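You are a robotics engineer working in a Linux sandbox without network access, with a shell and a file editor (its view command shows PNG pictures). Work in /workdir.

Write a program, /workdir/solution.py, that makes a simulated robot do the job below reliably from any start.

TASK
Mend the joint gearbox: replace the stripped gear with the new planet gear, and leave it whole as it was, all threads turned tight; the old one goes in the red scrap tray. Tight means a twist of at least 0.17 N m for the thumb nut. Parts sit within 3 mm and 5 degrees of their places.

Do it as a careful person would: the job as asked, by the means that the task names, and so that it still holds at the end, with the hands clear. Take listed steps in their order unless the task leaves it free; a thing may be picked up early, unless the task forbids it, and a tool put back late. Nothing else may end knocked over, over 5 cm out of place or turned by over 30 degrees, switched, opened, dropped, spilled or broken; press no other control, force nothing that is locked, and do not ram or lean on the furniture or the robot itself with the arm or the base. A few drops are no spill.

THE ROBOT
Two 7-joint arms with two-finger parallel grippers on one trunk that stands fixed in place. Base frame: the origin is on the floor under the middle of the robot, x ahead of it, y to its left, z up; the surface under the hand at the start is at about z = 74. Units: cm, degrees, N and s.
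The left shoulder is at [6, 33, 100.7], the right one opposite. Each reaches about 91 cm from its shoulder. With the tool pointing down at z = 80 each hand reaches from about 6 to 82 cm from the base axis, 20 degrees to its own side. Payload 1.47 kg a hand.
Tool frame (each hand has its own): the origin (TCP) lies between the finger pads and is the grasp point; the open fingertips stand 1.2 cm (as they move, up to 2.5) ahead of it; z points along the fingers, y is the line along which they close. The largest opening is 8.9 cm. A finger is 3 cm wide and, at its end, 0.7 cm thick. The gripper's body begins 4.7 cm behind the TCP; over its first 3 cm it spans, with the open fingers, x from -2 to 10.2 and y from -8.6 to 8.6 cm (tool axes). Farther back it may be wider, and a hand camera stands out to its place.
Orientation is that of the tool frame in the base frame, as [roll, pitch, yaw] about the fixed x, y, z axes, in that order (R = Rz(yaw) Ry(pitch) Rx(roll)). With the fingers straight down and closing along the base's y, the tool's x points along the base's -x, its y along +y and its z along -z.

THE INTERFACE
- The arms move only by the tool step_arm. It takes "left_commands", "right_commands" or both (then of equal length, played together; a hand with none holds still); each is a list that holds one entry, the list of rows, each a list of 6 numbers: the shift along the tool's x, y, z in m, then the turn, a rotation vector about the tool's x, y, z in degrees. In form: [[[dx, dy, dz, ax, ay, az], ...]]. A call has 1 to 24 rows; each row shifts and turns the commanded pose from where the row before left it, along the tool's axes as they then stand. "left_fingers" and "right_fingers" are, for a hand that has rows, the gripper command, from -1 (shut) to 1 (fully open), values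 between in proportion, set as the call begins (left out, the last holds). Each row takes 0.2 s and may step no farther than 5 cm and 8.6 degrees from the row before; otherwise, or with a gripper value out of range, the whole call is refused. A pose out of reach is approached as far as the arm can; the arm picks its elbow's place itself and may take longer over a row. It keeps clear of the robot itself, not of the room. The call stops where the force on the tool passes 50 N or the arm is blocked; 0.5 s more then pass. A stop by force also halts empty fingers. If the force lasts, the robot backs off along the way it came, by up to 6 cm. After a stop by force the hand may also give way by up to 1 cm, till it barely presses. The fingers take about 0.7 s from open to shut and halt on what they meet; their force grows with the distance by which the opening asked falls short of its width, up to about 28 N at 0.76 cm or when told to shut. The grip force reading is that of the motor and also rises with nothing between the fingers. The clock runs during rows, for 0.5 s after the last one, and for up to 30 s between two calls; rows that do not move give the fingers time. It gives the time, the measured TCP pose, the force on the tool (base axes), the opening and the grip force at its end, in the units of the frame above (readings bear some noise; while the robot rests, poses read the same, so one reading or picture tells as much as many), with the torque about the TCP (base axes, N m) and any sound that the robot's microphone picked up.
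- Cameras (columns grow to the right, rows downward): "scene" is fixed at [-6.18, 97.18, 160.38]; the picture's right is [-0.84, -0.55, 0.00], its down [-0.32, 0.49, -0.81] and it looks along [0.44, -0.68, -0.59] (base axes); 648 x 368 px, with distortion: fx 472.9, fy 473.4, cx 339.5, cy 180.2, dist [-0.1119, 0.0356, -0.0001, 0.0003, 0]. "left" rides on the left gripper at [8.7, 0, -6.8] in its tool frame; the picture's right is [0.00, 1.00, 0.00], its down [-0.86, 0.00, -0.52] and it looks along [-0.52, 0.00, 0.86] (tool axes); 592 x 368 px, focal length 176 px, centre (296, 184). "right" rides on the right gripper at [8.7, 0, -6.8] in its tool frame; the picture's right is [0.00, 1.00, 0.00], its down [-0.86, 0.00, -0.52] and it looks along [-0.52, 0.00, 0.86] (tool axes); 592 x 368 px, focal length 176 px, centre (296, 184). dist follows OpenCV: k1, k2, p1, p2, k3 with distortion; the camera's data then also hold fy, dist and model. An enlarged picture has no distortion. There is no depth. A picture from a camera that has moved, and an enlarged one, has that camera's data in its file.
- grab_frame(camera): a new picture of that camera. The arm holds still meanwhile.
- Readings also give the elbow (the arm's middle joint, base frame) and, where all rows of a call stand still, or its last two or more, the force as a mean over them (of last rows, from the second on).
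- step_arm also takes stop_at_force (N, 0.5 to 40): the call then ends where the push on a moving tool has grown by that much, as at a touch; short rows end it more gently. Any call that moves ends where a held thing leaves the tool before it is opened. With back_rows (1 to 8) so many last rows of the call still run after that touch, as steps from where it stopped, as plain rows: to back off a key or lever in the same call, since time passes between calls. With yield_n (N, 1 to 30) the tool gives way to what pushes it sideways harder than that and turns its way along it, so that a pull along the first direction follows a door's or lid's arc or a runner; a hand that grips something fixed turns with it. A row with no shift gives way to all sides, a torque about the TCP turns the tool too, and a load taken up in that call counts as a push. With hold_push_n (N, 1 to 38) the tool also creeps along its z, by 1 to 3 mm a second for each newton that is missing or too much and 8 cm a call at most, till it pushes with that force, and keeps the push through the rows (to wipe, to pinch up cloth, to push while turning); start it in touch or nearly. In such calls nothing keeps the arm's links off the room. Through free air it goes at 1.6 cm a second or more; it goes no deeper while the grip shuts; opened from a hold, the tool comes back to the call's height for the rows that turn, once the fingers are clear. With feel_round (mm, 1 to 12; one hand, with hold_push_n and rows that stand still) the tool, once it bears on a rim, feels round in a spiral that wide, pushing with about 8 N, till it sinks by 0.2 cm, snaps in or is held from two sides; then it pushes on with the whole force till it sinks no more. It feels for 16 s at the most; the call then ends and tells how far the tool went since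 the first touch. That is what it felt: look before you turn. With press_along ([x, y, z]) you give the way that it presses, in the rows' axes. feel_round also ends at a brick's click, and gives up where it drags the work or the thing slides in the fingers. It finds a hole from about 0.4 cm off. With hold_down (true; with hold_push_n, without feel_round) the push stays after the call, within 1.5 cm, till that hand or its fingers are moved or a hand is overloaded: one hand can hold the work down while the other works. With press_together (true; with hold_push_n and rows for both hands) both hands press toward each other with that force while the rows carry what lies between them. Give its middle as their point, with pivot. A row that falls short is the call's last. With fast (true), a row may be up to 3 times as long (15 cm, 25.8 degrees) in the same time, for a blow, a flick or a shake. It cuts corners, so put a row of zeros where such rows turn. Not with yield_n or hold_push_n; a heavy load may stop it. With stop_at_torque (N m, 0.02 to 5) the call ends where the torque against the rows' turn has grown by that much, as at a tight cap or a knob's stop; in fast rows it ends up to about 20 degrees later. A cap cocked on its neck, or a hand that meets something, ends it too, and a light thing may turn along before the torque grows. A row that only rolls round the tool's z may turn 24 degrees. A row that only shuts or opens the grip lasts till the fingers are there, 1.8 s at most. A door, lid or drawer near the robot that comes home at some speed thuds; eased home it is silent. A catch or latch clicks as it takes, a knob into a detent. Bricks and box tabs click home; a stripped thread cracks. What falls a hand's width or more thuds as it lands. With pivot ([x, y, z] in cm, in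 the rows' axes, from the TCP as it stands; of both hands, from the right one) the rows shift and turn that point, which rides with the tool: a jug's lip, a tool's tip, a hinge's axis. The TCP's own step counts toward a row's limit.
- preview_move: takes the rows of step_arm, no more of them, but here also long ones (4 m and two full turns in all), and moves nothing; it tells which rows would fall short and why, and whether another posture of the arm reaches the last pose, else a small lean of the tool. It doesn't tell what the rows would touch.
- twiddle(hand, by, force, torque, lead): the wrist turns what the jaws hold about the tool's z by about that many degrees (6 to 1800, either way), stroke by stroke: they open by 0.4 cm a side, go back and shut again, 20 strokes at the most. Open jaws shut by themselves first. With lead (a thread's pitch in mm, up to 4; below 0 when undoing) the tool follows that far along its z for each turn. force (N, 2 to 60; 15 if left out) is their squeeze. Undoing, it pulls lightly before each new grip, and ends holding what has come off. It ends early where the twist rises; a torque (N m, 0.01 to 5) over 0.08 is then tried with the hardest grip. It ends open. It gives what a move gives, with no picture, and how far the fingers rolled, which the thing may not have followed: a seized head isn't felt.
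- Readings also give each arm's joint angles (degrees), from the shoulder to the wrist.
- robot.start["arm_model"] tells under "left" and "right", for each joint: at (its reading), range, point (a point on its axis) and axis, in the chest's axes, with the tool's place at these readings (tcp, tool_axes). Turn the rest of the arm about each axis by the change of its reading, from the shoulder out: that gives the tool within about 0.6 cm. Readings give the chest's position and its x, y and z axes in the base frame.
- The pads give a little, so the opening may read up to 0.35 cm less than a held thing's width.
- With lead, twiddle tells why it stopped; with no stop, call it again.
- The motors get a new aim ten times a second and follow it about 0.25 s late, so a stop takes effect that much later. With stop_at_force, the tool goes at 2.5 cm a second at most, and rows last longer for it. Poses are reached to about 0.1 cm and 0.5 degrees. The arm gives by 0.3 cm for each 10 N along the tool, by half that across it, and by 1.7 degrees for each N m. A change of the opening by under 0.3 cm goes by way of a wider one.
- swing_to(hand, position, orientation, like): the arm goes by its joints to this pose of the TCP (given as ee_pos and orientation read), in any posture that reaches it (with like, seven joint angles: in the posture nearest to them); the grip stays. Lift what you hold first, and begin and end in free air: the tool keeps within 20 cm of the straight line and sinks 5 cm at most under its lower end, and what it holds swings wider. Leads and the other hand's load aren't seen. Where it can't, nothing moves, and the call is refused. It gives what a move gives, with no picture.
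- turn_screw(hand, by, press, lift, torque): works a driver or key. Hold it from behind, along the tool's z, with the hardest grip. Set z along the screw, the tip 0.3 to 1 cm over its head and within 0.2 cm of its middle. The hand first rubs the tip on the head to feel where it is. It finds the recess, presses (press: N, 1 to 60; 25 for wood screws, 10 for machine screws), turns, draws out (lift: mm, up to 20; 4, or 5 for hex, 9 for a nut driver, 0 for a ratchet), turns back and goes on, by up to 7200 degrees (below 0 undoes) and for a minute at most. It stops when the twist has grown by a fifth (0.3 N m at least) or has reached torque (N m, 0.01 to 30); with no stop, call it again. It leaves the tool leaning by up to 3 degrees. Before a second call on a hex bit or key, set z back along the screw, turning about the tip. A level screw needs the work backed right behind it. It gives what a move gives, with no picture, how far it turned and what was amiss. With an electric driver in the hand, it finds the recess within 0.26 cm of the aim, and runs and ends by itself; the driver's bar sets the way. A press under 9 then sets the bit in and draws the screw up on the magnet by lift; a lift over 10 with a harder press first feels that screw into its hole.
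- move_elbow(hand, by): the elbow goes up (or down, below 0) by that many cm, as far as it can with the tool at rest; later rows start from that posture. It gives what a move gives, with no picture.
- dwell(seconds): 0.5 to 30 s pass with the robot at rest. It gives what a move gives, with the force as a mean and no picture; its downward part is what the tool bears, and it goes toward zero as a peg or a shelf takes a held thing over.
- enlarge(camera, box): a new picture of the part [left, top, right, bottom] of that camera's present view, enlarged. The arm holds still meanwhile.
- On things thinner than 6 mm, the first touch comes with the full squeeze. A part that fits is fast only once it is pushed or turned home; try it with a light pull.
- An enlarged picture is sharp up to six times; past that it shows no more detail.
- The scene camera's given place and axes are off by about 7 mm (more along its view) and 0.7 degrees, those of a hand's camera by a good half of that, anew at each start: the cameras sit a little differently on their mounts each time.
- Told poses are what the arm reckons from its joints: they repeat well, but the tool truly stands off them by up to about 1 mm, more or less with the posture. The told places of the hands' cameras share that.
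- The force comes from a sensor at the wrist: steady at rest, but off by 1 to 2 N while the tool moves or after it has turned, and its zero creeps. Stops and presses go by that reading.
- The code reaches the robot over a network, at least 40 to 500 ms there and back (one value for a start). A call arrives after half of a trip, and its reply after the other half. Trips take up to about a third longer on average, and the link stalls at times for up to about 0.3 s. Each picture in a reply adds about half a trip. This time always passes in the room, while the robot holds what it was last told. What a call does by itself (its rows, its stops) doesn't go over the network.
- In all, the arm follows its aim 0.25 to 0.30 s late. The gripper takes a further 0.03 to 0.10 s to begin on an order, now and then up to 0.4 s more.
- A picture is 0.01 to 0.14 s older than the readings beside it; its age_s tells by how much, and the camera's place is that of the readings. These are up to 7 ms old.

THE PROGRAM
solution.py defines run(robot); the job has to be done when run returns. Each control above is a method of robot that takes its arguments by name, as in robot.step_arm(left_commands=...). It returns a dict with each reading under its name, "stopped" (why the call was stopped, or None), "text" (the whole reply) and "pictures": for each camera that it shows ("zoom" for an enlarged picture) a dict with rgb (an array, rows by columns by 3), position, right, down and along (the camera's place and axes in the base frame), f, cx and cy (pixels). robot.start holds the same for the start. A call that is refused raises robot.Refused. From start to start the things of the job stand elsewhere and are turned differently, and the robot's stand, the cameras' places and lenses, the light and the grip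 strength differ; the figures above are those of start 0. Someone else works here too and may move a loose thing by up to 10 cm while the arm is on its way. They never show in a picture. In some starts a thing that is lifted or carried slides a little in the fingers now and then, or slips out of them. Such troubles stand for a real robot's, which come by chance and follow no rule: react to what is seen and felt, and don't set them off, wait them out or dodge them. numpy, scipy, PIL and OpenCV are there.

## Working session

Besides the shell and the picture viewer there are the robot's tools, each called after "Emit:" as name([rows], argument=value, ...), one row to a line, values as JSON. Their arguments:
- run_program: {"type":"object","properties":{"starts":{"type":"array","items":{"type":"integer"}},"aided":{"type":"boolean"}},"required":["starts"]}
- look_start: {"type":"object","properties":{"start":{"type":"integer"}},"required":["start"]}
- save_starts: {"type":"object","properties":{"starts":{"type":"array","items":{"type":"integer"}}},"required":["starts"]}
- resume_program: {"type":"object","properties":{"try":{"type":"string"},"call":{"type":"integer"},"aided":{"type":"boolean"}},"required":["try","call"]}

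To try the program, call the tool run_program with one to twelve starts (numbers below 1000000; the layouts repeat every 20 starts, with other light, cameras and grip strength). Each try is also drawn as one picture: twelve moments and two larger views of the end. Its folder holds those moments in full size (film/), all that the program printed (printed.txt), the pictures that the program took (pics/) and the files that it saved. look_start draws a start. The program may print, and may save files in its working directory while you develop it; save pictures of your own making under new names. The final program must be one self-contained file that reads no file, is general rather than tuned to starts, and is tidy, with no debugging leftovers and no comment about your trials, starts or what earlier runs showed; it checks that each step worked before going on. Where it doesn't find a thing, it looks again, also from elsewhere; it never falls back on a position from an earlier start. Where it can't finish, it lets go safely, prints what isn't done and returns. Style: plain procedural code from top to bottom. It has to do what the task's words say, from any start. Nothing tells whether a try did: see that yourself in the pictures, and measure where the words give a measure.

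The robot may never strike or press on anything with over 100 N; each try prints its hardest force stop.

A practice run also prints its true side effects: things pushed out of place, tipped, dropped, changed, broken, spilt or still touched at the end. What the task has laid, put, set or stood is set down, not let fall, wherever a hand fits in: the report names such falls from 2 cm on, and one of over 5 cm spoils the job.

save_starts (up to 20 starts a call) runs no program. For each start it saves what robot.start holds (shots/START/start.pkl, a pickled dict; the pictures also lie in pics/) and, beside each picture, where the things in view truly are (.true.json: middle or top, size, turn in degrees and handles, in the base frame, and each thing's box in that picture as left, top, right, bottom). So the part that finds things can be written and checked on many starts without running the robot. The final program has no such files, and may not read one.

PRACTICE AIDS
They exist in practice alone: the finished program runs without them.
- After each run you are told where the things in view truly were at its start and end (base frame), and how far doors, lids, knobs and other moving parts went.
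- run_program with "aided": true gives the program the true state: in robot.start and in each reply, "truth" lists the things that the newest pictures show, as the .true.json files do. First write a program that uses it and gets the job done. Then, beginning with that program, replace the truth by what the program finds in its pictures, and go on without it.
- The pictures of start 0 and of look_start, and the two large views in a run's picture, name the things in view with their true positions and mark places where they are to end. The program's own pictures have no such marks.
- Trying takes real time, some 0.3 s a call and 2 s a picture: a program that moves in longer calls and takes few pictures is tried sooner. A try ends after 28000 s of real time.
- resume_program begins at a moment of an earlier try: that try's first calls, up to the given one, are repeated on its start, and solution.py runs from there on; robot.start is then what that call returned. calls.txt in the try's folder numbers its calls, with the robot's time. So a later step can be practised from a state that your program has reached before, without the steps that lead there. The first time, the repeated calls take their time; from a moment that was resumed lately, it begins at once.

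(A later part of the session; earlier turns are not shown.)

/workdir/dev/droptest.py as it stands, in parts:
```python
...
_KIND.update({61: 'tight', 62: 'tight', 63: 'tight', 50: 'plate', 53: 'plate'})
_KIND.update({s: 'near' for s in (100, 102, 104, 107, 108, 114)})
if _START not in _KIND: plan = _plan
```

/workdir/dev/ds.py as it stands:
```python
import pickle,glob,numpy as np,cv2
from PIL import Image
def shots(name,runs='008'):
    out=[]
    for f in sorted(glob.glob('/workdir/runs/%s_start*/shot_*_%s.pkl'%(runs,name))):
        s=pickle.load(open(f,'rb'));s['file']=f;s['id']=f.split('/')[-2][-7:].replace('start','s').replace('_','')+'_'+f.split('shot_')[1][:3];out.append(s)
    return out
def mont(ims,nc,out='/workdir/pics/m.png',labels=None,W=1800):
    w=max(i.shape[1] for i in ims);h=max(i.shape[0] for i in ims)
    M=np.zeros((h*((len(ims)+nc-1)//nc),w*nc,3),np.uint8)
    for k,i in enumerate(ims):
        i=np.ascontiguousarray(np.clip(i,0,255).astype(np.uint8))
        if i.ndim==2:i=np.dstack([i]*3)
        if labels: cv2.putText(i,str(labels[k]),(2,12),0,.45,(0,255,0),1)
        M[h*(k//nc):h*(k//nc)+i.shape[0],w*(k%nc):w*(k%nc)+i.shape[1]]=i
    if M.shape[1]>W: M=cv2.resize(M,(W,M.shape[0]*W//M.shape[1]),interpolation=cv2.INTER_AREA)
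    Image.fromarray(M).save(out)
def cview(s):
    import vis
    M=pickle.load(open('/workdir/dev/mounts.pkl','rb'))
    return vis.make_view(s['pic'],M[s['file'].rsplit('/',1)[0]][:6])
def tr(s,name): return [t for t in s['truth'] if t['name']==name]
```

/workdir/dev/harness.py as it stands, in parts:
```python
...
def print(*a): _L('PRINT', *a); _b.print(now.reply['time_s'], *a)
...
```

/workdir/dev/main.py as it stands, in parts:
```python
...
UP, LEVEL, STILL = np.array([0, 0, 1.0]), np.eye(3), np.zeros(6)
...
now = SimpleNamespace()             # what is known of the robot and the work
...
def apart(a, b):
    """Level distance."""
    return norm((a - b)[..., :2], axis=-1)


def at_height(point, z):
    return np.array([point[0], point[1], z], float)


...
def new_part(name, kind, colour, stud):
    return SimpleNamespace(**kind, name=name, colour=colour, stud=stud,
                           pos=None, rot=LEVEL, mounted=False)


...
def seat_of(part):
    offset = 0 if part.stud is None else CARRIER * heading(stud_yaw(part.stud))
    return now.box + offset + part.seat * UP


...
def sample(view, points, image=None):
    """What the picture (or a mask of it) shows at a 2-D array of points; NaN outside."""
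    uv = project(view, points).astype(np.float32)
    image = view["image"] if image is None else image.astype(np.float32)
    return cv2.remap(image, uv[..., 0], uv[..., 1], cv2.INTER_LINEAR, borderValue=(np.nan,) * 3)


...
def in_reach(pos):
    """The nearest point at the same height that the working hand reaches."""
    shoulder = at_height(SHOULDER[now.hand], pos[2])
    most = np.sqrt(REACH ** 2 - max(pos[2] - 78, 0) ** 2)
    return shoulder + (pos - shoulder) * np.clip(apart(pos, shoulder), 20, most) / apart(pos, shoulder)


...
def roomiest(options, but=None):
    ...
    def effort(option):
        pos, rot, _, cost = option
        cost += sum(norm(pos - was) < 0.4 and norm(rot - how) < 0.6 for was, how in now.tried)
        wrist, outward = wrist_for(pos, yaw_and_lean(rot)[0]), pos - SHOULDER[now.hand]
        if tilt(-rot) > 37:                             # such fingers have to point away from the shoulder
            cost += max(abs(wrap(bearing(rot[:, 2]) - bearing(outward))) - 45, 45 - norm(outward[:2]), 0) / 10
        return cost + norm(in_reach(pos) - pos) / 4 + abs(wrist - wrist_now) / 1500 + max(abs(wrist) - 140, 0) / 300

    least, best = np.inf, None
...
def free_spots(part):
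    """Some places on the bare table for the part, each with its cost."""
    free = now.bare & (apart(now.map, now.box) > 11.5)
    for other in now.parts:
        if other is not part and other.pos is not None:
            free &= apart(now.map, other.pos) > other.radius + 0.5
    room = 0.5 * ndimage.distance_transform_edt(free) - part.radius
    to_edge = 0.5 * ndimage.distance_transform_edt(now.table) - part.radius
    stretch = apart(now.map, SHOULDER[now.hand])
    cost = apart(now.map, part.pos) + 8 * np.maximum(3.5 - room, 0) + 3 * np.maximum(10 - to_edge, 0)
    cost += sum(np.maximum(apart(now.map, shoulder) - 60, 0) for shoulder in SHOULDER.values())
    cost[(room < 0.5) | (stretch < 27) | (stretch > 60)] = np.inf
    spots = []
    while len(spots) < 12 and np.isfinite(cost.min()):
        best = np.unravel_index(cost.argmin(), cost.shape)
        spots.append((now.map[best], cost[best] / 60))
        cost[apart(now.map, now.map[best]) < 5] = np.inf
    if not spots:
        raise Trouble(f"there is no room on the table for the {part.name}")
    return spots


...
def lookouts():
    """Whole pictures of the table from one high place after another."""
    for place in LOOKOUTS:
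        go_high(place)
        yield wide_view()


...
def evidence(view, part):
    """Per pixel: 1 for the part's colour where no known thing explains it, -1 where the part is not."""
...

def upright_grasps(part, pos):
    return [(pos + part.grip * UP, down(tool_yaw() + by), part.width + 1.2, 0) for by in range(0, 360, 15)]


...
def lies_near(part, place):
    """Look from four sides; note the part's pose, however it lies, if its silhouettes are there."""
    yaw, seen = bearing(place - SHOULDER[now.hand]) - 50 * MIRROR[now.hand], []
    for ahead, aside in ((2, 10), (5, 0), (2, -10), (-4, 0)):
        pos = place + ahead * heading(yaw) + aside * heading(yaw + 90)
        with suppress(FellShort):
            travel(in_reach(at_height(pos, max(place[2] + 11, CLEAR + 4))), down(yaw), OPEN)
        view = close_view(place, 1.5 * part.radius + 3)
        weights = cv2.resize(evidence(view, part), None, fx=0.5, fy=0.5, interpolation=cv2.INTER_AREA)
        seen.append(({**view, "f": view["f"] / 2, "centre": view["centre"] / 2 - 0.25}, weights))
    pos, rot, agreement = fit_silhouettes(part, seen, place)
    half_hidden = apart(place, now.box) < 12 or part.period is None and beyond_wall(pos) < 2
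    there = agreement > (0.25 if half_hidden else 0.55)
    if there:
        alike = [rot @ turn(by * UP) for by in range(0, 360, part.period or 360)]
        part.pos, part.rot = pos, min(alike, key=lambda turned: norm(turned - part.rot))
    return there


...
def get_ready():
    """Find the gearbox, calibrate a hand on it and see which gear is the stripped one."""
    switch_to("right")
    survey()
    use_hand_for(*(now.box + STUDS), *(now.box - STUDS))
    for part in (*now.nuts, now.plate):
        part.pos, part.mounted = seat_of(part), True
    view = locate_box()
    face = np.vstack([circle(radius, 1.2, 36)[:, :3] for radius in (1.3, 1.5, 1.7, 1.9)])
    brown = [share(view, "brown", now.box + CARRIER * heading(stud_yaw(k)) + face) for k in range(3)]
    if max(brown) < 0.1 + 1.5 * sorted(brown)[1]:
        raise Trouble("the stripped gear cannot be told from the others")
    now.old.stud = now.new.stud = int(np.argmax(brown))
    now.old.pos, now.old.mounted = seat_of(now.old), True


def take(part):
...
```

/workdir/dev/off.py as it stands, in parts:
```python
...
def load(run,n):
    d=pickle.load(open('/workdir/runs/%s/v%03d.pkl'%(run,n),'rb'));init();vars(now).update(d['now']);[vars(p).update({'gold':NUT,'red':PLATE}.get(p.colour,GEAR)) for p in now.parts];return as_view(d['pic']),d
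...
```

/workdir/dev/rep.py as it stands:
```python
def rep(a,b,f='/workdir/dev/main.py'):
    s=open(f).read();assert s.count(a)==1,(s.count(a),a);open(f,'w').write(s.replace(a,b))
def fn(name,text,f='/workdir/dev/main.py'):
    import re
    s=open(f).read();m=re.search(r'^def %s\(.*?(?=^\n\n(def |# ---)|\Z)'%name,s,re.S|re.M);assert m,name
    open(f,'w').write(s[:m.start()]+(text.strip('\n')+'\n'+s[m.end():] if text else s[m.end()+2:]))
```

Emit:
run_program(starts=[100,102,104,107,108,114], aided=true)

```text
start 100: the program ran to its end; ended at 1153 s after 417 calls; force stops 0; side effects: rig orange lead a was pushed out of place; picture: runs/023_start100/film.png
truly, at the start (base frame, cm): joint motor middle [38.3, 16.9, 78.2], turned -92.0 degrees; ring gear middle [38.3, 16.9, 78.9], turned -2.0 degrees; sun gear middle [38.3, 16.9, 79.6], turned -92.0 degrees; planet gear middle [42.3, 16.7, 79.6], turned -2.0 degrees; planet gear middle [43.9, 1.0, 75.3], turned 56.0 degrees; planet gear middle [36.1, 13.4, 79.6], turned -122.0 degrees; keeper plate middle [39.3, 16.8, 81.9], turned -92.0 degrees; thumb nut middle [42.3, 16.7, 82.4], turned -92.0 degrees; thumb nut middle [36.4, 20.4, 82.4], turned -92.0 degrees; thumb nut middle [36.1, 13.4, 82.4], turned -92.0 degrees; stripped gear middle [36.4, 20.4, 79.6], turned 118.0 degrees; red scrap tray top [54.1, 11.7, 74.4], turned 91.0 degrees; scrap tray middle [54.1, 11.7, 75.5], turned 91.0 degrees; gearbox leaflet middle [73.2, 6.0, 87.3], turned -94.0 degrees; orange plug middle [39.4, -26.9, 74.7], turned 0.0 degrees; red plug middle [33.2, -26.9, 74.7], turned 0.0 degrees
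truly, at the end (base frame, cm): joint motor middle [38.3, 16.8, 78.2], turned -92.0 degrees; ring gear middle [38.3, 16.8, 78.9], turned -2.0 degrees; sun gear middle [38.3, 16.8, 79.6], turned -92.0 degrees; planet gear middle [42.3, 16.7, 79.6], turned -2.0 degrees; planet gear middle [43.9, 1.0, 75.3], turned 56.0 degrees; planet gear middle [36.1, 13.4, 79.6], turned -122.0 degrees; keeper plate middle [39.3, 16.8, 81.9], turned -92.0 degrees; thumb nut middle [53.2, 12.3, 75.6], turned -129.0 degrees; thumb nut middle [36.4, 20.4, 82.4], turned -92.0 degrees; thumb nut middle [36.1, 13.4, 82.4], turned -92.0 degrees; stripped gear middle [36.4, 20.4, 79.6], turned 118.0 degrees; red scrap tray top [56.3, 9.7, 74.4], turned 91.0 degrees; red plug middle [33.2, -26.9, 74.7], turned 0.0 degrees; black plug middle [27.0, -26.9, 74.6], turned 0.0 degrees
279.1 Trying to recover: the first thumb nut had to be drawn away from the tray's wall.
358.6 Trying to recover: the first thumb nut had to be drawn away from the tray's wall.
435.3 Trying to recover: the first thumb nut had to be drawn away from the tray's wall.
509.5 Trying to recover: the first thumb nut had to be drawn away from the tray's wall.
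582.7 Trying to recover: the first thumb nut had to be drawn away from the tray's wall.
704.5 Trying to recover: the fingers met something on their way to the first thumb nut.
783.3 Trying to recover: the fingers did not close on the first thumb nut.
993.0 Trying to recover: the first thumb nut had to be drawn away from the tray's wall.
1066.5 Trying to recover: the first thumb nut had to be drawn away from the tray's wall.
1141.6 Trying to recover: the first thumb nut had to be drawn away from the tray's wall.
1153.2 Not done: recover; drop; recover

start 102: the program ran to its end; ended at 786 s after 264 calls; force stops 0; side effects: none; picture: runs/023_start102/film.png
truly, at the start (base frame, cm): joint motor middle [44.7, 2.2, 78.2], turned -107.0 degrees; ring gear middle [44.7, 2.2, 78.9], turned -17.0 degrees; sun gear middle [44.7, 2.2, 79.6], turned -107.0 degrees; planet gear middle [48.6, 1.0, 79.6], turned -17.0 degrees; planet gear middle [27.3, -10.0, 75.3], turned -16.0 degrees; planet gear middle [41.7, -0.5, 79.6], turned -137.0 degrees; keeper plate middle [45.7, 1.9, 81.9], turned -107.0 degrees; thumb nut middle [48.5, 1.0, 82.4], turned -107.0 degrees; thumb nut middle [43.8, 6.2, 82.4], turned -107.0 degrees; thumb nut middle [41.7, -0.5, 82.4], turned -107.0 degrees; stripped gear middle [43.8, 6.1, 79.6], turned 103.0 degrees; red scrap tray top [46.5, 20.5, 74.4], turned -90.0 degrees; scrap tray middle [46.5, 20.5, 75.5], turned -90.0 degrees; orange plug middle [39.4, -31.9, 74.7], turned 0.0 degrees; red plug middle [33.2, -31.9, 74.7], turned 0.0 degrees; black plug middle [27.0, -31.9, 74.6], turned 0.0 degrees
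truly, at the end (base frame, cm): joint motor middle [44.7, 2.2, 78.2], turned -107.0 degrees; ring gear middle [44.7, 2.2, 78.9], turned -17.0 degrees; sun gear middle [44.7, 2.2, 79.6], turned -107.0 degrees; planet gear middle [48.6, 1.0, 79.6], turned -17.0 degrees; planet gear middle [27.3, -10.0, 75.3], turned -16.0 degrees; planet gear middle [41.7, -0.5, 79.6], turned -137.0 degrees; keeper plate middle [45.7, 1.9, 81.9], turned -107.0 degrees; thumb nut middle [47.8, 18.8, 75.3], turned 167.0 degrees; thumb nut middle [43.8, 6.2, 82.4], turned -107.0 degrees; thumb nut middle [41.7, -0.5, 82.4], turned -107.0 degrees; stripped gear middle [43.8, 6.1, 79.6], turned 103.0 degrees; red scrap tray top [47.0, 18.0, 74.4], turned -86.0 degrees; red plug middle [33.2, -31.9, 74.7], turned 0.0 degrees; black plug middle [27.0, -31.9, 74.6], turned 0.0 degrees; orange plug middle [39.4, -31.9, 74.7], turned 0.0 degrees
443.0 recovered first thumb nut
537.2 Trying to recover: the first thumb nut had to be drawn away from the tray's wall.
597.0 Trying to recover: the first thumb nut had to be drawn away from the tray's wall.
655.4 Trying to recover: the first thumb nut had to be drawn away from the tray's wall.
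714.1 Trying to recover: the first thumb nut had to be drawn away from the tray's wall.
744.0 Trying to recover: the first thumb nut had to be drawn away from the tray's wall.
771.7 recovered first thumb nut
785.4 The gearbox is mended.

start 104: the program ran to its end; ended at 806 s after 346 calls; force stops 0; side effects: none; picture: runs/023_start104/film.png
truly, at the start (base frame, cm): joint motor middle [41.2, -14.7, 78.2], turned -106.0 degrees; ring gear middle [41.2, -14.7, 78.9], turned -16.0 degrees; sun gear middle [41.2, -14.7, 79.6], turned -106.0 degrees; planet gear middle [45.1, -15.8, 79.6], turned -16.0 degrees; planet gear middle [56.3, -7.3, 75.3], turned -73.0 degrees; planet gear middle [38.2, -17.5, 79.6], turned -136.0 degrees; keeper plate middle [42.2, -15.0, 81.9], turned -106.0 degrees; thumb nut middle [45.1, -15.8, 82.4], turned -106.0 degrees; thumb nut middle [40.2, -10.8, 82.4], turned -106.0 degrees; thumb nut middle [38.3, -17.5, 82.4], turned -106.0 degrees; stripped gear middle [40.2, -10.9, 79.6], turned 104.0 degrees; red scrap tray top [56.5, 10.5, 74.4], turned -90.0 degrees; black plug middle [37.0, -41.9, 74.6], turned 0.0 degrees; red plug middle [43.2, -41.9, 74.7], turned 0.0 degrees; orange plug middle [49.4, -41.9, 74.7], turned 0.0 degrees; scrap tray middle [56.5, 10.5, 75.5], turned -90.0 degrees
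truly, at the end (base frame, cm): joint motor middle [41.2, -14.7, 78.2], turned -106.0 degrees; ring gear middle [41.2, -14.7, 78.9], turned -16.0 degrees; sun gear middle [41.2, -14.7, 79.6], turned -106.0 degrees; planet gear middle [45.1, -15.8, 79.6], turned -16.0 degrees; planet gear middle [56.3, -7.3, 75.3], turned -73.0 degrees; planet gear middle [38.3, -17.5, 79.6], turned -136.0 degrees; keeper plate middle [42.2, -15.0, 81.9], turned -106.0 degrees; thumb nut middle [46.9, 4.9, 74.9], turned -111.0 degrees; thumb nut middle [40.2, -10.8, 82.4], turned -106.0 degrees; thumb nut middle [38.3, -17.5, 82.4], turned -106.0 degrees; stripped gear middle [40.2, -10.9, 79.6], turned 104.0 degrees; red scrap tray top [57.2, 11.3, 74.4], turned -90.0 degrees; black plug middle [37.0, -41.9, 74.6], turned 0.0 degrees; red plug middle [43.2, -41.9, 74.7], turned 0.0 degrees; orange plug middle [49.4, -41.9, 74.7], turned 0.0 degrees
423.3 recovered first thumb nut
508.7 Trying to recover: the first thumb nut had to be drawn away from the tray's wall.
569.6 Trying to recover: the first thumb nut had to be drawn away from the tray's wall.
632.2 Trying to recover: the first thumb nut had to be drawn away from the tray's wall.
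700.5 Trying to recover: the first thumb nut had to be drawn away from the tray's wall.
790.7 recovered first thumb nut
805.6 The gearbox is mended.

start 107: the program ran to its end; ended at 3105 s after 1552 calls; force stops 0; side effects: none; picture: runs/023_start107/film.png
truly, at the start (base frame, cm): joint motor middle [36.7, -10.0, 78.2], turned -132.0 degrees; ring gear middle [36.7, -10.0, 78.9], turned -42.0 degrees; sun gear middle [36.7, -10.0, 79.6], turned -132.0 degrees; planet gear middle [39.7, -12.7, 79.6], turned -42.0 degrees; planet gear middle [60.1, -15.6, 75.3], turned -107.0 degrees; planet gear middle [32.8, -11.3, 79.6], turned -162.0 degrees; keeper plate middle [37.5, -10.7, 81.9], turned -132.0 degrees; thumb nut middle [39.7, -12.7, 82.4], turned -132.0 degrees; thumb nut middle [37.6, -6.1, 82.4], turned -132.0 degrees; thumb nut middle [32.9, -11.3, 82.4], turned -132.0 degrees; stripped gear middle [37.6, -6.1, 79.6], turned 78.0 degrees; red scrap tray top [46.5, 10.5, 74.4], turned -90.0 degrees; scrap tray middle [46.5, 10.5, 75.5], turned -90.0 degrees; orange plug middle [39.4, -41.9, 74.7], turned 0.0 degrees; red plug middle [33.2, -41.9, 74.7], turned 0.0 degrees; gearbox leaflet middle [76.2, -4.8, 87.3], turned -89.0 degrees
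truly, at the end (base frame, cm): joint motor middle [36.7, -10.0, 78.2], turned -132.0 degrees; ring gear middle [36.7, -10.0, 78.9], turned -42.0 degrees; sun gear middle [36.7, -10.0, 79.6], turned -132.0 degrees; planet gear middle [39.7, -12.7, 79.6], turned -42.0 degrees; planet gear middle [60.1, -15.6, 75.3], turned -107.0 degrees; planet gear middle [32.8, -11.3, 79.6], turned -162.0 degrees; keeper plate middle [37.5, -10.7, 81.9], turned -132.0 degrees; thumb nut middle [50.4, 14.8, 75.5], turned 2.0 degrees; thumb nut middle [37.6, -6.1, 82.4], turned -132.0 degrees; thumb nut middle [32.9, -11.3, 82.4], turned -132.0 degrees; stripped gear middle [37.6, -6.1, 79.6], turned 78.0 degrees; red scrap tray top [46.9, 10.8, 74.4], turned -91.0 degrees; red plug middle [33.2, -41.9, 74.7], turned 0.0 degrees; black plug middle [27.0, -41.9, 74.6], turned 0.0 degrees; orange plug middle [39.4, -41.9, 74.7], turned 0.0 degrees
246.4 Trying to recover: the first thumb nut had to be drawn away from the tray's wall.
318.1 Trying to recover: the first thumb nut had to be drawn away from the tray's wall.
433.4 recovered first thumb nut
554.1 Trying to recover: the first thumb nut had to be drawn away from the tray's wall.
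850.9 Trying to recover: the fingers did not close on the first thumb nut.
1122.6 Trying to recover: the first thumb nut is not to be found.
1414.5 Trying to recover: the first thumb nut is not to be found.
1703.6 Trying to recover: the first thumb nut is not to be found.
1978.4 Trying to recover: the first thumb nut is not to be found.
2261.8 Trying to recover: the first thumb nut is not to be found.
2538.5 Trying to recover: the first thumb nut is not to be found.
2821.5 Trying to recover: the first thumb nut is not to be found.
3092.6 Trying to recover: the first thumb nut is not to be found.
3104.9 Not done: recover

start 108: the program ran to its end; ended at 1671 s after 906 calls; force stops 0; side effects: gb nut0 on the floor; picture: runs/023_start108/film.png
truly, at the start (base frame, cm): joint motor middle [51.6, -14.5, 78.2], turned -98.0 degrees; ring gear middle [51.6, -14.5, 78.9], turned -8.0 degrees; sun gear middle [51.6, -14.5, 79.6], turned -98.0 degrees; planet gear middle [55.6, -15.1, 79.6], turned -8.0 degrees; planet gear middle [32.8, -19.3, 75.3], turned 140.0 degrees; planet gear middle [49.1, -17.8, 79.6], turned -128.0 degrees; keeper plate middle [52.6, -14.7, 81.9], turned -98.0 degrees; thumb nut middle [55.6, -15.1, 82.4], turned -98.0 degrees; thumb nut middle [50.0, -10.8, 82.4], turned -98.0 degrees; thumb nut middle [49.1, -17.7, 82.4], turned -98.0 degrees; stripped gear middle [50.1, -10.9, 79.6], turned 112.0 degrees; red scrap tray top [31.4, -4.9, 74.4], turned -44.0 degrees; scrap tray middle [31.4, -4.9, 75.5], turned -44.0 degrees; gearbox leaflet middle [73.9, -6.3, 87.3], turned -92.0 degrees; orange plug middle [39.4, -41.9, 74.7], turned 0.0 degrees; red plug middle [33.2, -41.9, 74.7], turned 0.0 degrees
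truly, at the end (base frame, cm): joint motor middle [51.6, -14.5, 78.2], turned -98.0 degrees; ring gear middle [51.6, -14.5, 78.9], turned -8.0 degrees; sun gear middle [51.6, -14.5, 79.6], turned -98.0 degrees; planet gear middle [55.6, -15.1, 79.6], turned -8.0 degrees; planet gear middle [32.8, -19.3, 75.3], turned 140.0 degrees; planet gear middle [49.1, -17.8, 79.6], turned -128.0 degrees; keeper plate middle [52.6, -14.7, 81.9], turned -98.0 degrees; thumb nut middle [50.0, -10.8, 82.4], turned -98.0 degrees; thumb nut middle [49.1, -17.7, 82.4], turned -98.0 degrees; stripped gear middle [50.1, -10.9, 79.6], turned 112.0 degrees; red scrap tray top [31.0, -5.1, 74.4], turned -42.0 degrees; red plug middle [33.2, -41.9, 74.7], turned 0.0 degrees; black plug middle [27.0, -41.9, 74.6], turned 0.0 degrees; orange plug middle [39.4, -41.9, 74.7], turned 0.0 degrees
331.9 Trying to recover: the arm does not get to its pose.
367.9 recovered first thumb nut
532.9 Trying to recover: the first thumb nut slipped out of the fingers.
678.9 Trying to recover: the first thumb nut is not to be found.
805.1 Trying to recover: the first thumb nut is not to be found.
918.6 Trying to recover: the first thumb nut is not to be found.
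1033.9 Trying to recover: the first thumb nut is not to be found.
1155.5 Trying to recover: the first thumb nut is not to be found.
1277.0 Trying to recover: the first thumb nut is not to be found.
1407.2 Trying to recover: the first thumb nut is not to be found.
1530.6 Trying to recover: the first thumb nut is not to be found.
1657.6 Trying to recover: the first thumb nut is not to be found.
1671.1 Not done: recover

start 114: the program ran to its end; ended at 1156 s after 403 calls; force stops 0; side effects: none; picture: runs/023_start114/film.png
truly, at the start (base frame, cm): joint motor middle [32.7, -17.7, 78.2], turned -78.0 degrees; ring gear middle [32.7, -17.7, 78.9], turned 12.0 degrees; sun gear middle [32.7, -17.7, 79.6], turned -78.0 degrees; planet gear middle [36.6, -16.8, 79.6], turned 12.0 degrees; planet gear middle [54.1, -23.9, 75.3], turned -122.0 degrees; planet gear middle [31.4, -21.6, 79.6], turned -108.0 degrees; keeper plate middle [33.7, -17.5, 81.9], turned -78.0 degrees; thumb nut middle [36.6, -16.8, 82.4], turned -78.0 degrees; thumb nut middle [29.9, -14.7, 82.4], turned -78.0 degrees; thumb nut middle [31.5, -21.6, 82.4], turned -78.0 degrees; stripped gear middle [30.0, -14.8, 79.6], turned 132.0 degrees; red scrap tray top [50.9, -3.9, 74.4], turned 83.0 degrees; scrap tray middle [50.9, -3.9, 75.5], turned 83.0 degrees; gearbox leaflet middle [71.1, -1.0, 87.3], turned -89.0 degrees; orange plug middle [39.4, -36.9, 74.7], turned 0.0 degrees; red plug middle [33.2, -36.9, 74.7], turned 0.0 degrees
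truly, at the end (base frame, cm): joint motor middle [32.7, -17.7, 78.2], turned -78.0 degrees; ring gear middle [32.7, -17.7, 78.9], turned 12.0 degrees; sun gear middle [32.7, -17.7, 79.6], turned -78.0 degrees; planet gear middle [36.6, -16.8, 79.6], turned 12.0 degrees; planet gear middle [54.1, -23.9, 75.3], turned -122.0 degrees; planet gear middle [31.4, -21.6, 79.6], turned -108.0 degrees; keeper plate middle [33.7, -17.5, 81.9], turned -78.0 degrees; thumb nut middle [47.1, 11.1, 74.9], turned -28.0 degrees; thumb nut middle [29.9, -14.7, 82.4], turned -78.0 degrees; thumb nut middle [31.5, -21.6, 82.4], turned -78.0 degrees; stripped gear middle [30.0, -14.8, 79.6], turned 132.0 degrees; red scrap tray top [54.5, -1.1, 74.4], turned 79.0 degrees; red plug middle [33.2, -36.9, 74.7], turned 0.0 degrees; black plug middle [27.0, -36.9, 74.6], turned 0.0 degrees; orange plug middle [39.4, -36.9, 74.7], turned 0.0 degrees
236.4 Trying to recover: the first thumb nut had to be drawn away from the tray's wall.
293.6 Trying to recover: the first thumb nut had to be drawn away from the tray's wall.
349.5 Trying to recover: the first thumb nut had to be drawn away from the tray's wall.
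406.1 Trying to recover: the first thumb nut had to be drawn away from the tray's wall.
481.9 Trying to recover: the first thumb nut had to be drawn away from the tray's wall.
553.0 Trying to recover: the first thumb nut had to be drawn away from the tray's wall.
623.3 Trying to recover: the first thumb nut had to be drawn away from the tray's wall.
696.1 Trying to recover: the first thumb nut had to be drawn away from the tray's wall.
770.1 Trying to recover: the first thumb nut had to be drawn away from the tray's wall.
936.0 recovered first thumb nut
1142.5 recovered first thumb nut
1155.8 The gearbox is mended.
```

```bash
cd /workdir/dev && for s in 100 107 108; do echo == $s; grep -n "^>> pick\|PRINT\|DROP\|< lies_near\|< stands_near True" ../runs/023_start$s/log.txt | sed 's/first thumb nut//; s/Trying to recover: //' | cut -c1-100 | awk '{k=$2$3$4$5$6; if (k!=p) print; p=k}' | sed -n '3,36p'; done
```

```text
== 100
170:<<< stands_near True [35.09  0.98 74.  ]R(y0.0 t0.0)[0. 0. 1.]
172:>> pick  t 159.0 call 82
189:DROP  intray
249:<<< stands_near True [51.03 16.01 74.4 ]R(y0.0 t0.0)[0. 0. 1.]
251:>> pick  t 235.4 call 119
259:PRINT the  had to be drawn away from the tray's wall.
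298:<<< lies_near True [51.21 14.73 75.25]R(y-24.0 t69.9)[0.59 0.73 0.34]
300:>> pick  t 310.1 call 143
309:PRINT the  had to be drawn away from the tray's wall.
348:<<< lies_near True [51.54 15.68 75.53]R(y-138.1 t87.7)[ 0.6  -0.8   0.04]
350:>> pick  t 392.1 call 168
358:PRINT the  had to be drawn away from the tray's wall.
397:<<< lies_near True [52.62 15.2  76.01]R(y9.3 t106.1)[-0.92 -0.26 -0.28]
399:>> pick  t 466.5 call 192
407:PRINT the  had to be drawn away from the tray's wall.
446:<<< lies_near True [51.51 15.15 75.59]R(y36.9 t87.3)[ 0.59 -0.8   0.05]
448:>> pick  t 539.2 call 216
456:PRINT the  had to be drawn away from the tray's wall.
502:<<< lies_near True [ 40.41 -26.9   75.35]R(y-2.0 t96.4)[-0.98  0.16 -0.11]
504:>> pick  t 627.3 call 245
548:<<< lies_near True [49.09 -9.17 75.43]R(y-41.0 t99.1)[-0.9   0.42 -0.16]
550:>> pick  t 689.8 call 269
555:PRINT the fingers met something on their way to the .
594:<<< lies_near True [49.14 -9.2  75.42]R(y-108.2 t98.8)[-0.86  0.48 -0.15]
596:>> pick  t 737.4 call 292
602:PRINT the fingers did not close on the .
642:<<< lies_near True [49.14 -9.17 75.4 ]R(y-127.0 t98.2)[-0.88  0.46 -0.14]
644:>> pick  t 826.9 call 317
691:<<< lies_near False [ 50.69 -15.87  75.97]R(y169.1 t46.7)[ 0.4  -0.6   0.69]
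724:<<< lies_near True [52.85 14.32 75.94]R(y79.2 t103.1)[-0.95 -0.23 -0.23]
726:>> pick  t 950.0 call 361
734:PRINT the  had to be drawn away from the tray's wall.
773:<<< lies_near True [51.66 14.34 75.53]R(y-140.2 t87.4)[ 0.63 -0.78  0.04]
775:>> pick  t 1022.6 call 385
== 107
172:<<< stands_near True [52.06 -4.53 74.  ]R(y0.0 t0.0)[0. 0. 1.]
174:>> pick  t 166.0 call 84
191:DROP  intray
209:<<< stands_near True [43.1   6.02 74.4 ]R(y0.0 t0.0)[0. 0. 1.]
211:>> pick  t 202.0 call 100
219:PRINT the  had to be drawn away from the tray's wall.
258:<<< lies_near True [43.19  6.39 75.16]R(y96.9 t65.0)[0.65 0.63 0.42]
260:>> pick  t 274.0 call 124
268:PRINT the  had to be drawn away from the tray's wall.
307:<<< lies_near True [43.72  6.8  75.41]R(y125.8 t79.4)[0.63 0.75 0.18]
309:>> pick  t 345.4 call 148
337:<<< stands_near True [35.42  6.86 74.  ]R(y0.0 t0.0)[0. 0. 1.]
339:>> pick  t 424.0 call 163
352:PRINT recovered 
367:<<< stands_near True [35.38  6.84 74.  ]R(y0.0 t0.0)[0. 0. 1.]
369:>> pick  t 442.0 call 173
386:DROP  intray
446:<<< stands_near True [49.92 14.95 74.4 ]R(y0.0 t0.0)[0. 0. 1.]
448:>> pick  t 512.6 call 210
456:PRINT the  had to be drawn away from the tray's wall.
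495:<<< lies_near False [49.92 14.95 74.4 ]R(y0.0 t0.0)[0. 0. 1.]
681:<<< lies_near True [49.98 14.93 75.84]R(y-50.3 t99.4)[-0.76 -0.63 -0.16]
683:>> pick  t 804.7 call 347
690:PRINT the fingers did not close on the .
729:<<< lies_near False [49.98 14.93 75.84]R(y-50.3 t99.4)[-0.76 -0.63 -0.16]
940:PRINT the  is not to be found.
985:<<< lies_near False [49.98 14.93 75.84]R(y-50.3 t99.4)[-0.76 -0.63 -0.16]
1197:PRINT the  is not to be found.
1242:<<< lies_near False [49.98 14.93 75.84]R(y-50.3 t99.4)[-0.76 -0.63 -0.16]
1453:PRINT the  is not to be found.
1498:<<< lies_near False [49.98 14.93 75.84]R(y-50.3 t99.4)[-0.76 -0.63 -0.16]
1693:PRINT the  is not to be found.
1738:<<< lies_near False [49.98 14.93 75.84]R(y-50.3 t99.4)[-0.76 -0.63 -0.16]
1950:PRINT the  is not to be found.
== 108
172:<<< stands_near True [54.94  1.51 74.  ]R(y0.0 t0.0)[0. 0. 1.]
174:>> pick  t 167.3 call 84
191:DROP  intray
229:<<< lies_near True [28.72 -2.63 75.56]R(y-129.1 t83.0)[ 0.32 -0.94  0.12]
231:>> pick  t 220.1 call 113
278:<<< lies_near True [46.47  8.47 75.3 ]R(y-59.1 t94.7)[-0.87 -0.48 -0.08]
280:>> pick  t 286.7 call 140
301:PRINT the arm does not get to its pose.
328:<<< stands_near True [46.85  9.11 74.  ]R(y0.0 t0.0)[0. 0. 1.]
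330:>> pick  t 357.6 call 167
343:PRINT recovered 
358:<<< stands_near True [46.84  9.14 74.  ]R(y0.0 t0.0)[0. 0. 1.]
360:>> pick  t 377.3 call 177
377:DROP  intray
415:<<< lies_near True [29.17 -0.   75.33]R(y96.9 t67.2)[ 0.91 -0.13  0.39]
417:>> pick  t 431.3 call 206
464:<<< lies_near True [29.99  8.93 75.39]R(y104.4 t97.8)[-0.92 -0.38 -0.14]
466:>> pick  t 509.5 call 233
477:PRINT the  slipped out of the fingers.
564:<<< lies_near False [27.67  9.58 85.39]R(y16.3 t67.0)[-0.24  0.89  0.39]
641:PRINT the  is not to be found.
693:<<< lies_near False [27.67  9.58 85.39]R(y16.3 t67.0)[-0.24  0.89  0.39]
770:PRINT the  is not to be found.
822:<<< lies_near False [27.67  9.58 85.39]R(y16.3 t67.0)[-0.24  0.89  0.39]
899:PRINT the  is not to be found.
951:<<< lies_near False [27.67  9.58 85.39]R(y16.3 t67.0)[-0.24  0.89  0.39]
1028:PRINT the  is not to be found.
1080:<<< lies_near False [27.67  9.58 85.39]R(y16.3 t67.0)[-0.24  0.89  0.39]
1157:PRINT the  is not to be found.
1209:<<< lies_near False [27.67  9.58 85.39]R(y16.3 t67.0)[-0.24  0.89  0.39]
1286:PRINT the  is not to be found.
1338:<<< lies_near False [27.67  9.58 85.39]R(y16.3 t67.0)[-0.24  0.89  0.39]
1415:PRINT the  is not to be found.
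1467:<<< lies_near False [27.67  9.58 85.39]R(y16.3 t67.0)[-0.24  0.89  0.39]
```

```bash
cd /workdir/dev && sed -n '280,318p' ../runs/023_start108/log.txt | grep " M \|^>\|REF\|PRINT" | sed 's/F \[[^]]*\] Mz [-0-9.]*//; s/[a-z]* hand out of reach, approached as far as the arm can//; s/(1 is at the shoulder)//' | cut -c1-170; echo; sed -n '466,478p' ../runs/023_start108/log.txt | grep " M \|^>\|REF\|PRINT" | cut -c1-220
```

```text
>> pick first thumb nut t 286.7 call 140
  M 141 298.0 r step [44.25, 7.45, 87.09] [166.5, -49.4, 46.5]  w 3.36 j 52 12 -5 127 e 128.17
  M 142 299.3 r step [44.51, 7.3, 86.99] [-179.8, -55.2, 28.7]  w 3.36 j 49 12 -2 147 e 128.3
  M 143 304.8 r step [44.6, 7.29, 77.54] [179.6, -54.9, 29.2]  w 3.36 j 50 26 0 161 e 124.69
  M 144 306.1 r step [44.58, 7.36, 76.75] [179.7, -54.9, 29.1]  w 3.36 j 49 27 1 162 e 124.3
  M 145 307.2 r step [44.53, 7.39, 76.79] [179.8, -54.9, 28.6]  w 2.36 j 50 27 1 162 e 124.4
>> set_down t 307.2 call 145
  M 146 312.5 r step [44.56, 7.37, 87.26] [179.8, -54.8, 28.6]  w 2.36 j 51 12 -3 145 e 128.3
  M 147 316.0 r step [47.23, 9.44, 87.39] [179.1, 27.3, 47.7]  w 2.36 j 44 70 11 0 e 105.72 : row 13 (row 13: the arm is stretched; short by 0.2 cm and 3.0 degrees)
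  M 148 317.1 r step [47.25, 9.46, 87.36] [179.0, 27.3, 47.6]  w 2.36 j 44 70 11 0 e 105.72
  M 149 317.9 r step [47.25, 9.46, 87.36] [179.0, 27.3, 47.6]  w 2.36 j 44 70 11 0 e 105.72 : row 1 (row 1: the arm is stretched; short by 0.2 cm and 3.0 degrees)
  M 150 319.0 r step [47.08, 9.3, 88.57] [178.9, 27.3, 47.6]  w 2.36 j 45 67 9 0 e 107.3 : row 1 (row 1: the arm is stretched; short by 2.5 cm and 0.0 degrees)
  M 151 320.1 r step [46.91, 9.13, 89.57] [179.0, 27.3, 47.6]  w 2.36 j 45 68 8 0 e 106.82 : row 1 (row 1: the arm is stretched; short by 2.3 cm and 0.0 degrees)
  M 152 321.1 r step [46.86, 9.02, 90.58] [178.7, 27.0, 47.5]  w 2.36 j 45 64 6 0 e 108.68 : row 1 (row 1: the arm is stretched; short by 2.1 cm and 0.0 degrees)
  M 153 324.8 r swin [37.98, -6.0, 113.03] [-179.9, 0.0, -179.9]  w 2.36 j 21 -11 17 -143 e 130.4
  M 154 329.8 r step [46.95, 8.72, 88.5] [-176.9, 28.2, 55.4]  w 2.36 j 44 65 7 -7 e 108.19 : row 21 (row 21: the arm is stretched; short by 1.6 cm and 6.0 degrees)
  M 155 331.0 r step [46.94, 8.7, 88.22] [-177.0, 28.6, 54.4]  w 2.36 j 45 69 6 -7 e 106.31 : row 1 (row 1: the arm is stretched; short by 1.3 cm and 5.0 degrees)
  M 156 331.9 r step [46.96, 8.69, 88.21] [-177.0, 28.5, 53.9]  w 2.36 j 45 69 6 -6 e 106.29 : row 1 (row 1: the arm is stretched; short by 1.3 cm and 5.0 degrees)
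PRINT Trying to recover: the arm does not get to its pose.
> let_go t 331.9 call 156
>> set_down t 331.9 call 156
  M 157 333.9 r step [46.24, 8.46, 87.75] [179.7, 0.0, 53.1]  w 2.36 j 46 26 0 -7 e 124.9
  M 158 340.1 r step [46.37, 8.51, 78.28] [179.7, 0.0, 53.1]  w 2.36 j 45 34 1 -6 e 122.0
  M 159 341.2 r step [46.31, 8.46, 77.81] [179.7, 0.1, 53.2]  w 2.36 j 45 35 1 -6 e 121.8
  M 160 343.1 r step [46.35, 8.5, 77.27] [179.7, 0.1, 53.2]  w 2.36 j 45 35 1 -6 e 121.6 stopped in row 6 (right hand): the force on the tool changed by as much as was as
  M 161 344.2 r step [46.36, 8.51, 77.27] [-179.9, 0.2, 53.1]  w 3.6 j 45 35 1 -7 e 121.5
  M 162 349.2 r step [46.39, 8.5, 87.04] [-179.8, 0.2, 53.2]  w 3.6 j 44 26 2 -7 e 124.6
  M 163 351.0 r step [46.29, 8.49, 102.07] [-179.9, -0.1, 53.2]  w 8.84 j 44 20 3 -7 e 126.39
  M 164 354.5 r swin [38.03, -5.98, 113.02] [-179.9, 0.0, -180.0]  w 8.84 j 17 -11 20 -143 e 130.4

>> pick first thumb nut t 509.5 call 233
  M 234 515.0 r step [28.24, 8.17, 87.33] [-180.0, 20.0, -157.7] F [-1.7, 2.0, 2.5] Mz -0.13 w 3.48 j 27 0 38 -114 e 129.99
  M 235 520.5 r step [28.29, 8.12, 78.21] [-179.9, 20.1, -157.3] F [0.1, 0.0, 0.2] Mz 0.01 w 3.48 j 32 16 29 -88 e 127.49
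  M 236 521.9 r step [28.26, 8.1, 76.99] [-179.9, 20.1, -157.3] F [-0.1, 0.1, 0.0] Mz -0.01 w 3.48 j 33 18 28 -85 e 127.0
  M 237 523.0 r step [28.26, 8.09, 76.98] [-179.9, 20.1, -157.3] F [-0.2, 0.0, 0.0] Mz -0.02 w 2.4 j 33 18 28 -85 e 127.0
>> set_down t 523.0 call 237
  M 238 528.4 r step [28.35, 8.22, 87.59] [-180.0, 20.0, -157.3] F [0.1, -0.1, -0.7] Mz -0.01 w 2.4 j 26 0 38 -116 e 129.99
  M 239 532.9 r step [26.12, 10.26, 87.22] [140.2, -13.6, 96.4] F [2.4, -2.1, -3.1] Mz 0.3 w 0.0 j 30 2 43 46 e 129.89 heard: thud, thud, thud stopped in row 19 (right hand): the held thing left the tool; the commanded p
PRINT Trying to recover: the first thumb nut slipped out of the fingers.
> let_go t 532.9 call 239
```

```bash
cd /workdir/dev && python3 - <<'E'
from rep import *
rep('''        return cost + norm(in_reach(pos) - pos) / 4 + abs(wrist - wrist_now) / 1500 + max(abs(wrist) - 140, 0) / 300
''','''        under_wrist = at_height(pos - 20 * rot[:, 2], pos[2])
        cost += norm(in_reach(under_wrist) - under_wrist) / 4
        return cost + abs(wrist - wrist_now) / 1500 + max(abs(wrist) - 140, 0) / 300
''')
rep("8 * np.maximum(3.5 - room, 0) + 3 * np.maximum(10 - to_edge, 0)","8 * np.maximum(3.5 - room, 0) + np.maximum(18 - to_edge, 0) ** 2 / 8")
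rep("pos=None, rot=LEVEL, mounted=False)","pos=None, rot=LEVEL, mounted=False, lookalikes=np.zeros((0, 3)))")
rep('''    there = agreement > (0.25 if half_hidden else 0.55)
''','''    mistaken = np.sum(apart(part.lookalikes, pos + rot[:, 2] * part.height / 2) < part.radius) > part.area / 2
    there = agreement > (0.25 if half_hidden else 0.55) and not mistaken
''')
rep('''def upright_grasps(''','''def note_lookalikes(view):
    """Note where other things on the table have the colour of a part that is still on the gearbox."""
    for part in now.parts:
        if part.mounted:
            coloured = sample(view, now.map + UP, evidence(view, part)) > 0
            part.lookalikes = now.map[coloured & (apart(now.map, now.box) > 13)]


def upright_grasps(''')
rep('''    now.old.pos, now.old.mounted = seat_of(now.old), True
''','''    now.old.pos, now.old.mounted = seat_of(now.old), True
    note_lookalikes(next(lookouts()))
''')
E
cat > t9.py <<'E'
from off import *
import glob
ims=[]
runs=sorted(glob.glob('/workdir/runs/023_start*'))+sorted(glob.glob('/workdir/runs/014_start*'))[:6]
for run in runs:
    run=run.split('/')[-1]
    for n in range(8,40):
        v,d=load(run,n)
        if d['stack'][-1:]==['survey'] and 'get_ready' not in d['stack']: break
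    note_lookalikes(v)
    im=np.nan_to_num(sample(v,now.map+UP)).clip(0,255).astype(np.uint8)
    for p,c in ((now.nuts[0],(0,255,0)),(now.plate,(0,255,255)),(now.old,(255,0,255))):
        ij=np.round((p.lookalikes-now.map[0,0])[:,:2]*2).astype(int); im[ij[:,0],ij[:,1]]=c
    T=[t for t in d['truth'] if t['name']=='orange plug']
    if T: c=np.array(T[0]['centre']);print(run,[int(np.sum(apart(now.nuts[0].lookalikes,c+o)<1.2)) for o in ([0,0,0],[.4,0,0],[-.4,0,0],[0,.4,0],[0,-.4,0])])
    ims.append(cv2.resize(im[::-1,::-1],None,fx=1.8,fy=1.8,interpolation=cv2.INTER_NEAREST))
cv2.imwrite('o.png',np.vstack([np.hstack(ims[i:i+4]) for i in (0,4,8)])[...,::-1])
E
python3 t9.py
```

```text
023_start100 [13, 12, 12, 11, 12]
```

View /workdir/dev/o.png

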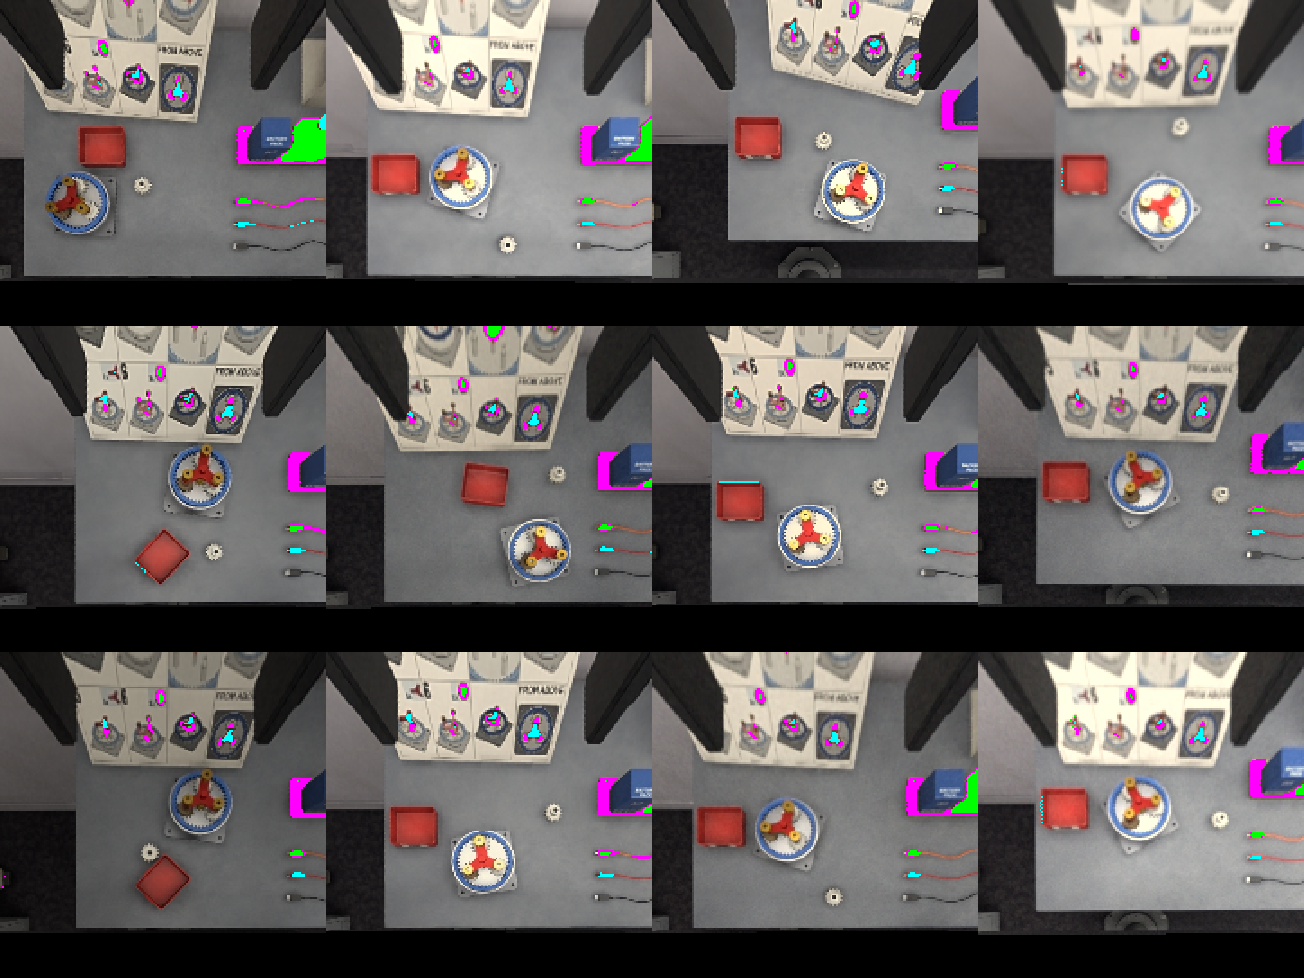

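```bash
cd /workdir/dev && python3 - <<'E'
from rep import *
rep("pos + rot[:, 2] * part.height / 2) < part.radius) > part.area / 2","pos + rot[:, 2] * part.height / 2) < 1.2) > 2")
rep("_KIND.update({s: 'near' for s in (100, 102, 104, 107, 108, 114)})","_KIND.update({s: 'near' for s in (100,)})",'droptest.py')
E
cat main.py harness.py droptest.py > ../solution.py; awk 'length>120' main.py
```

```text
(no output)
```

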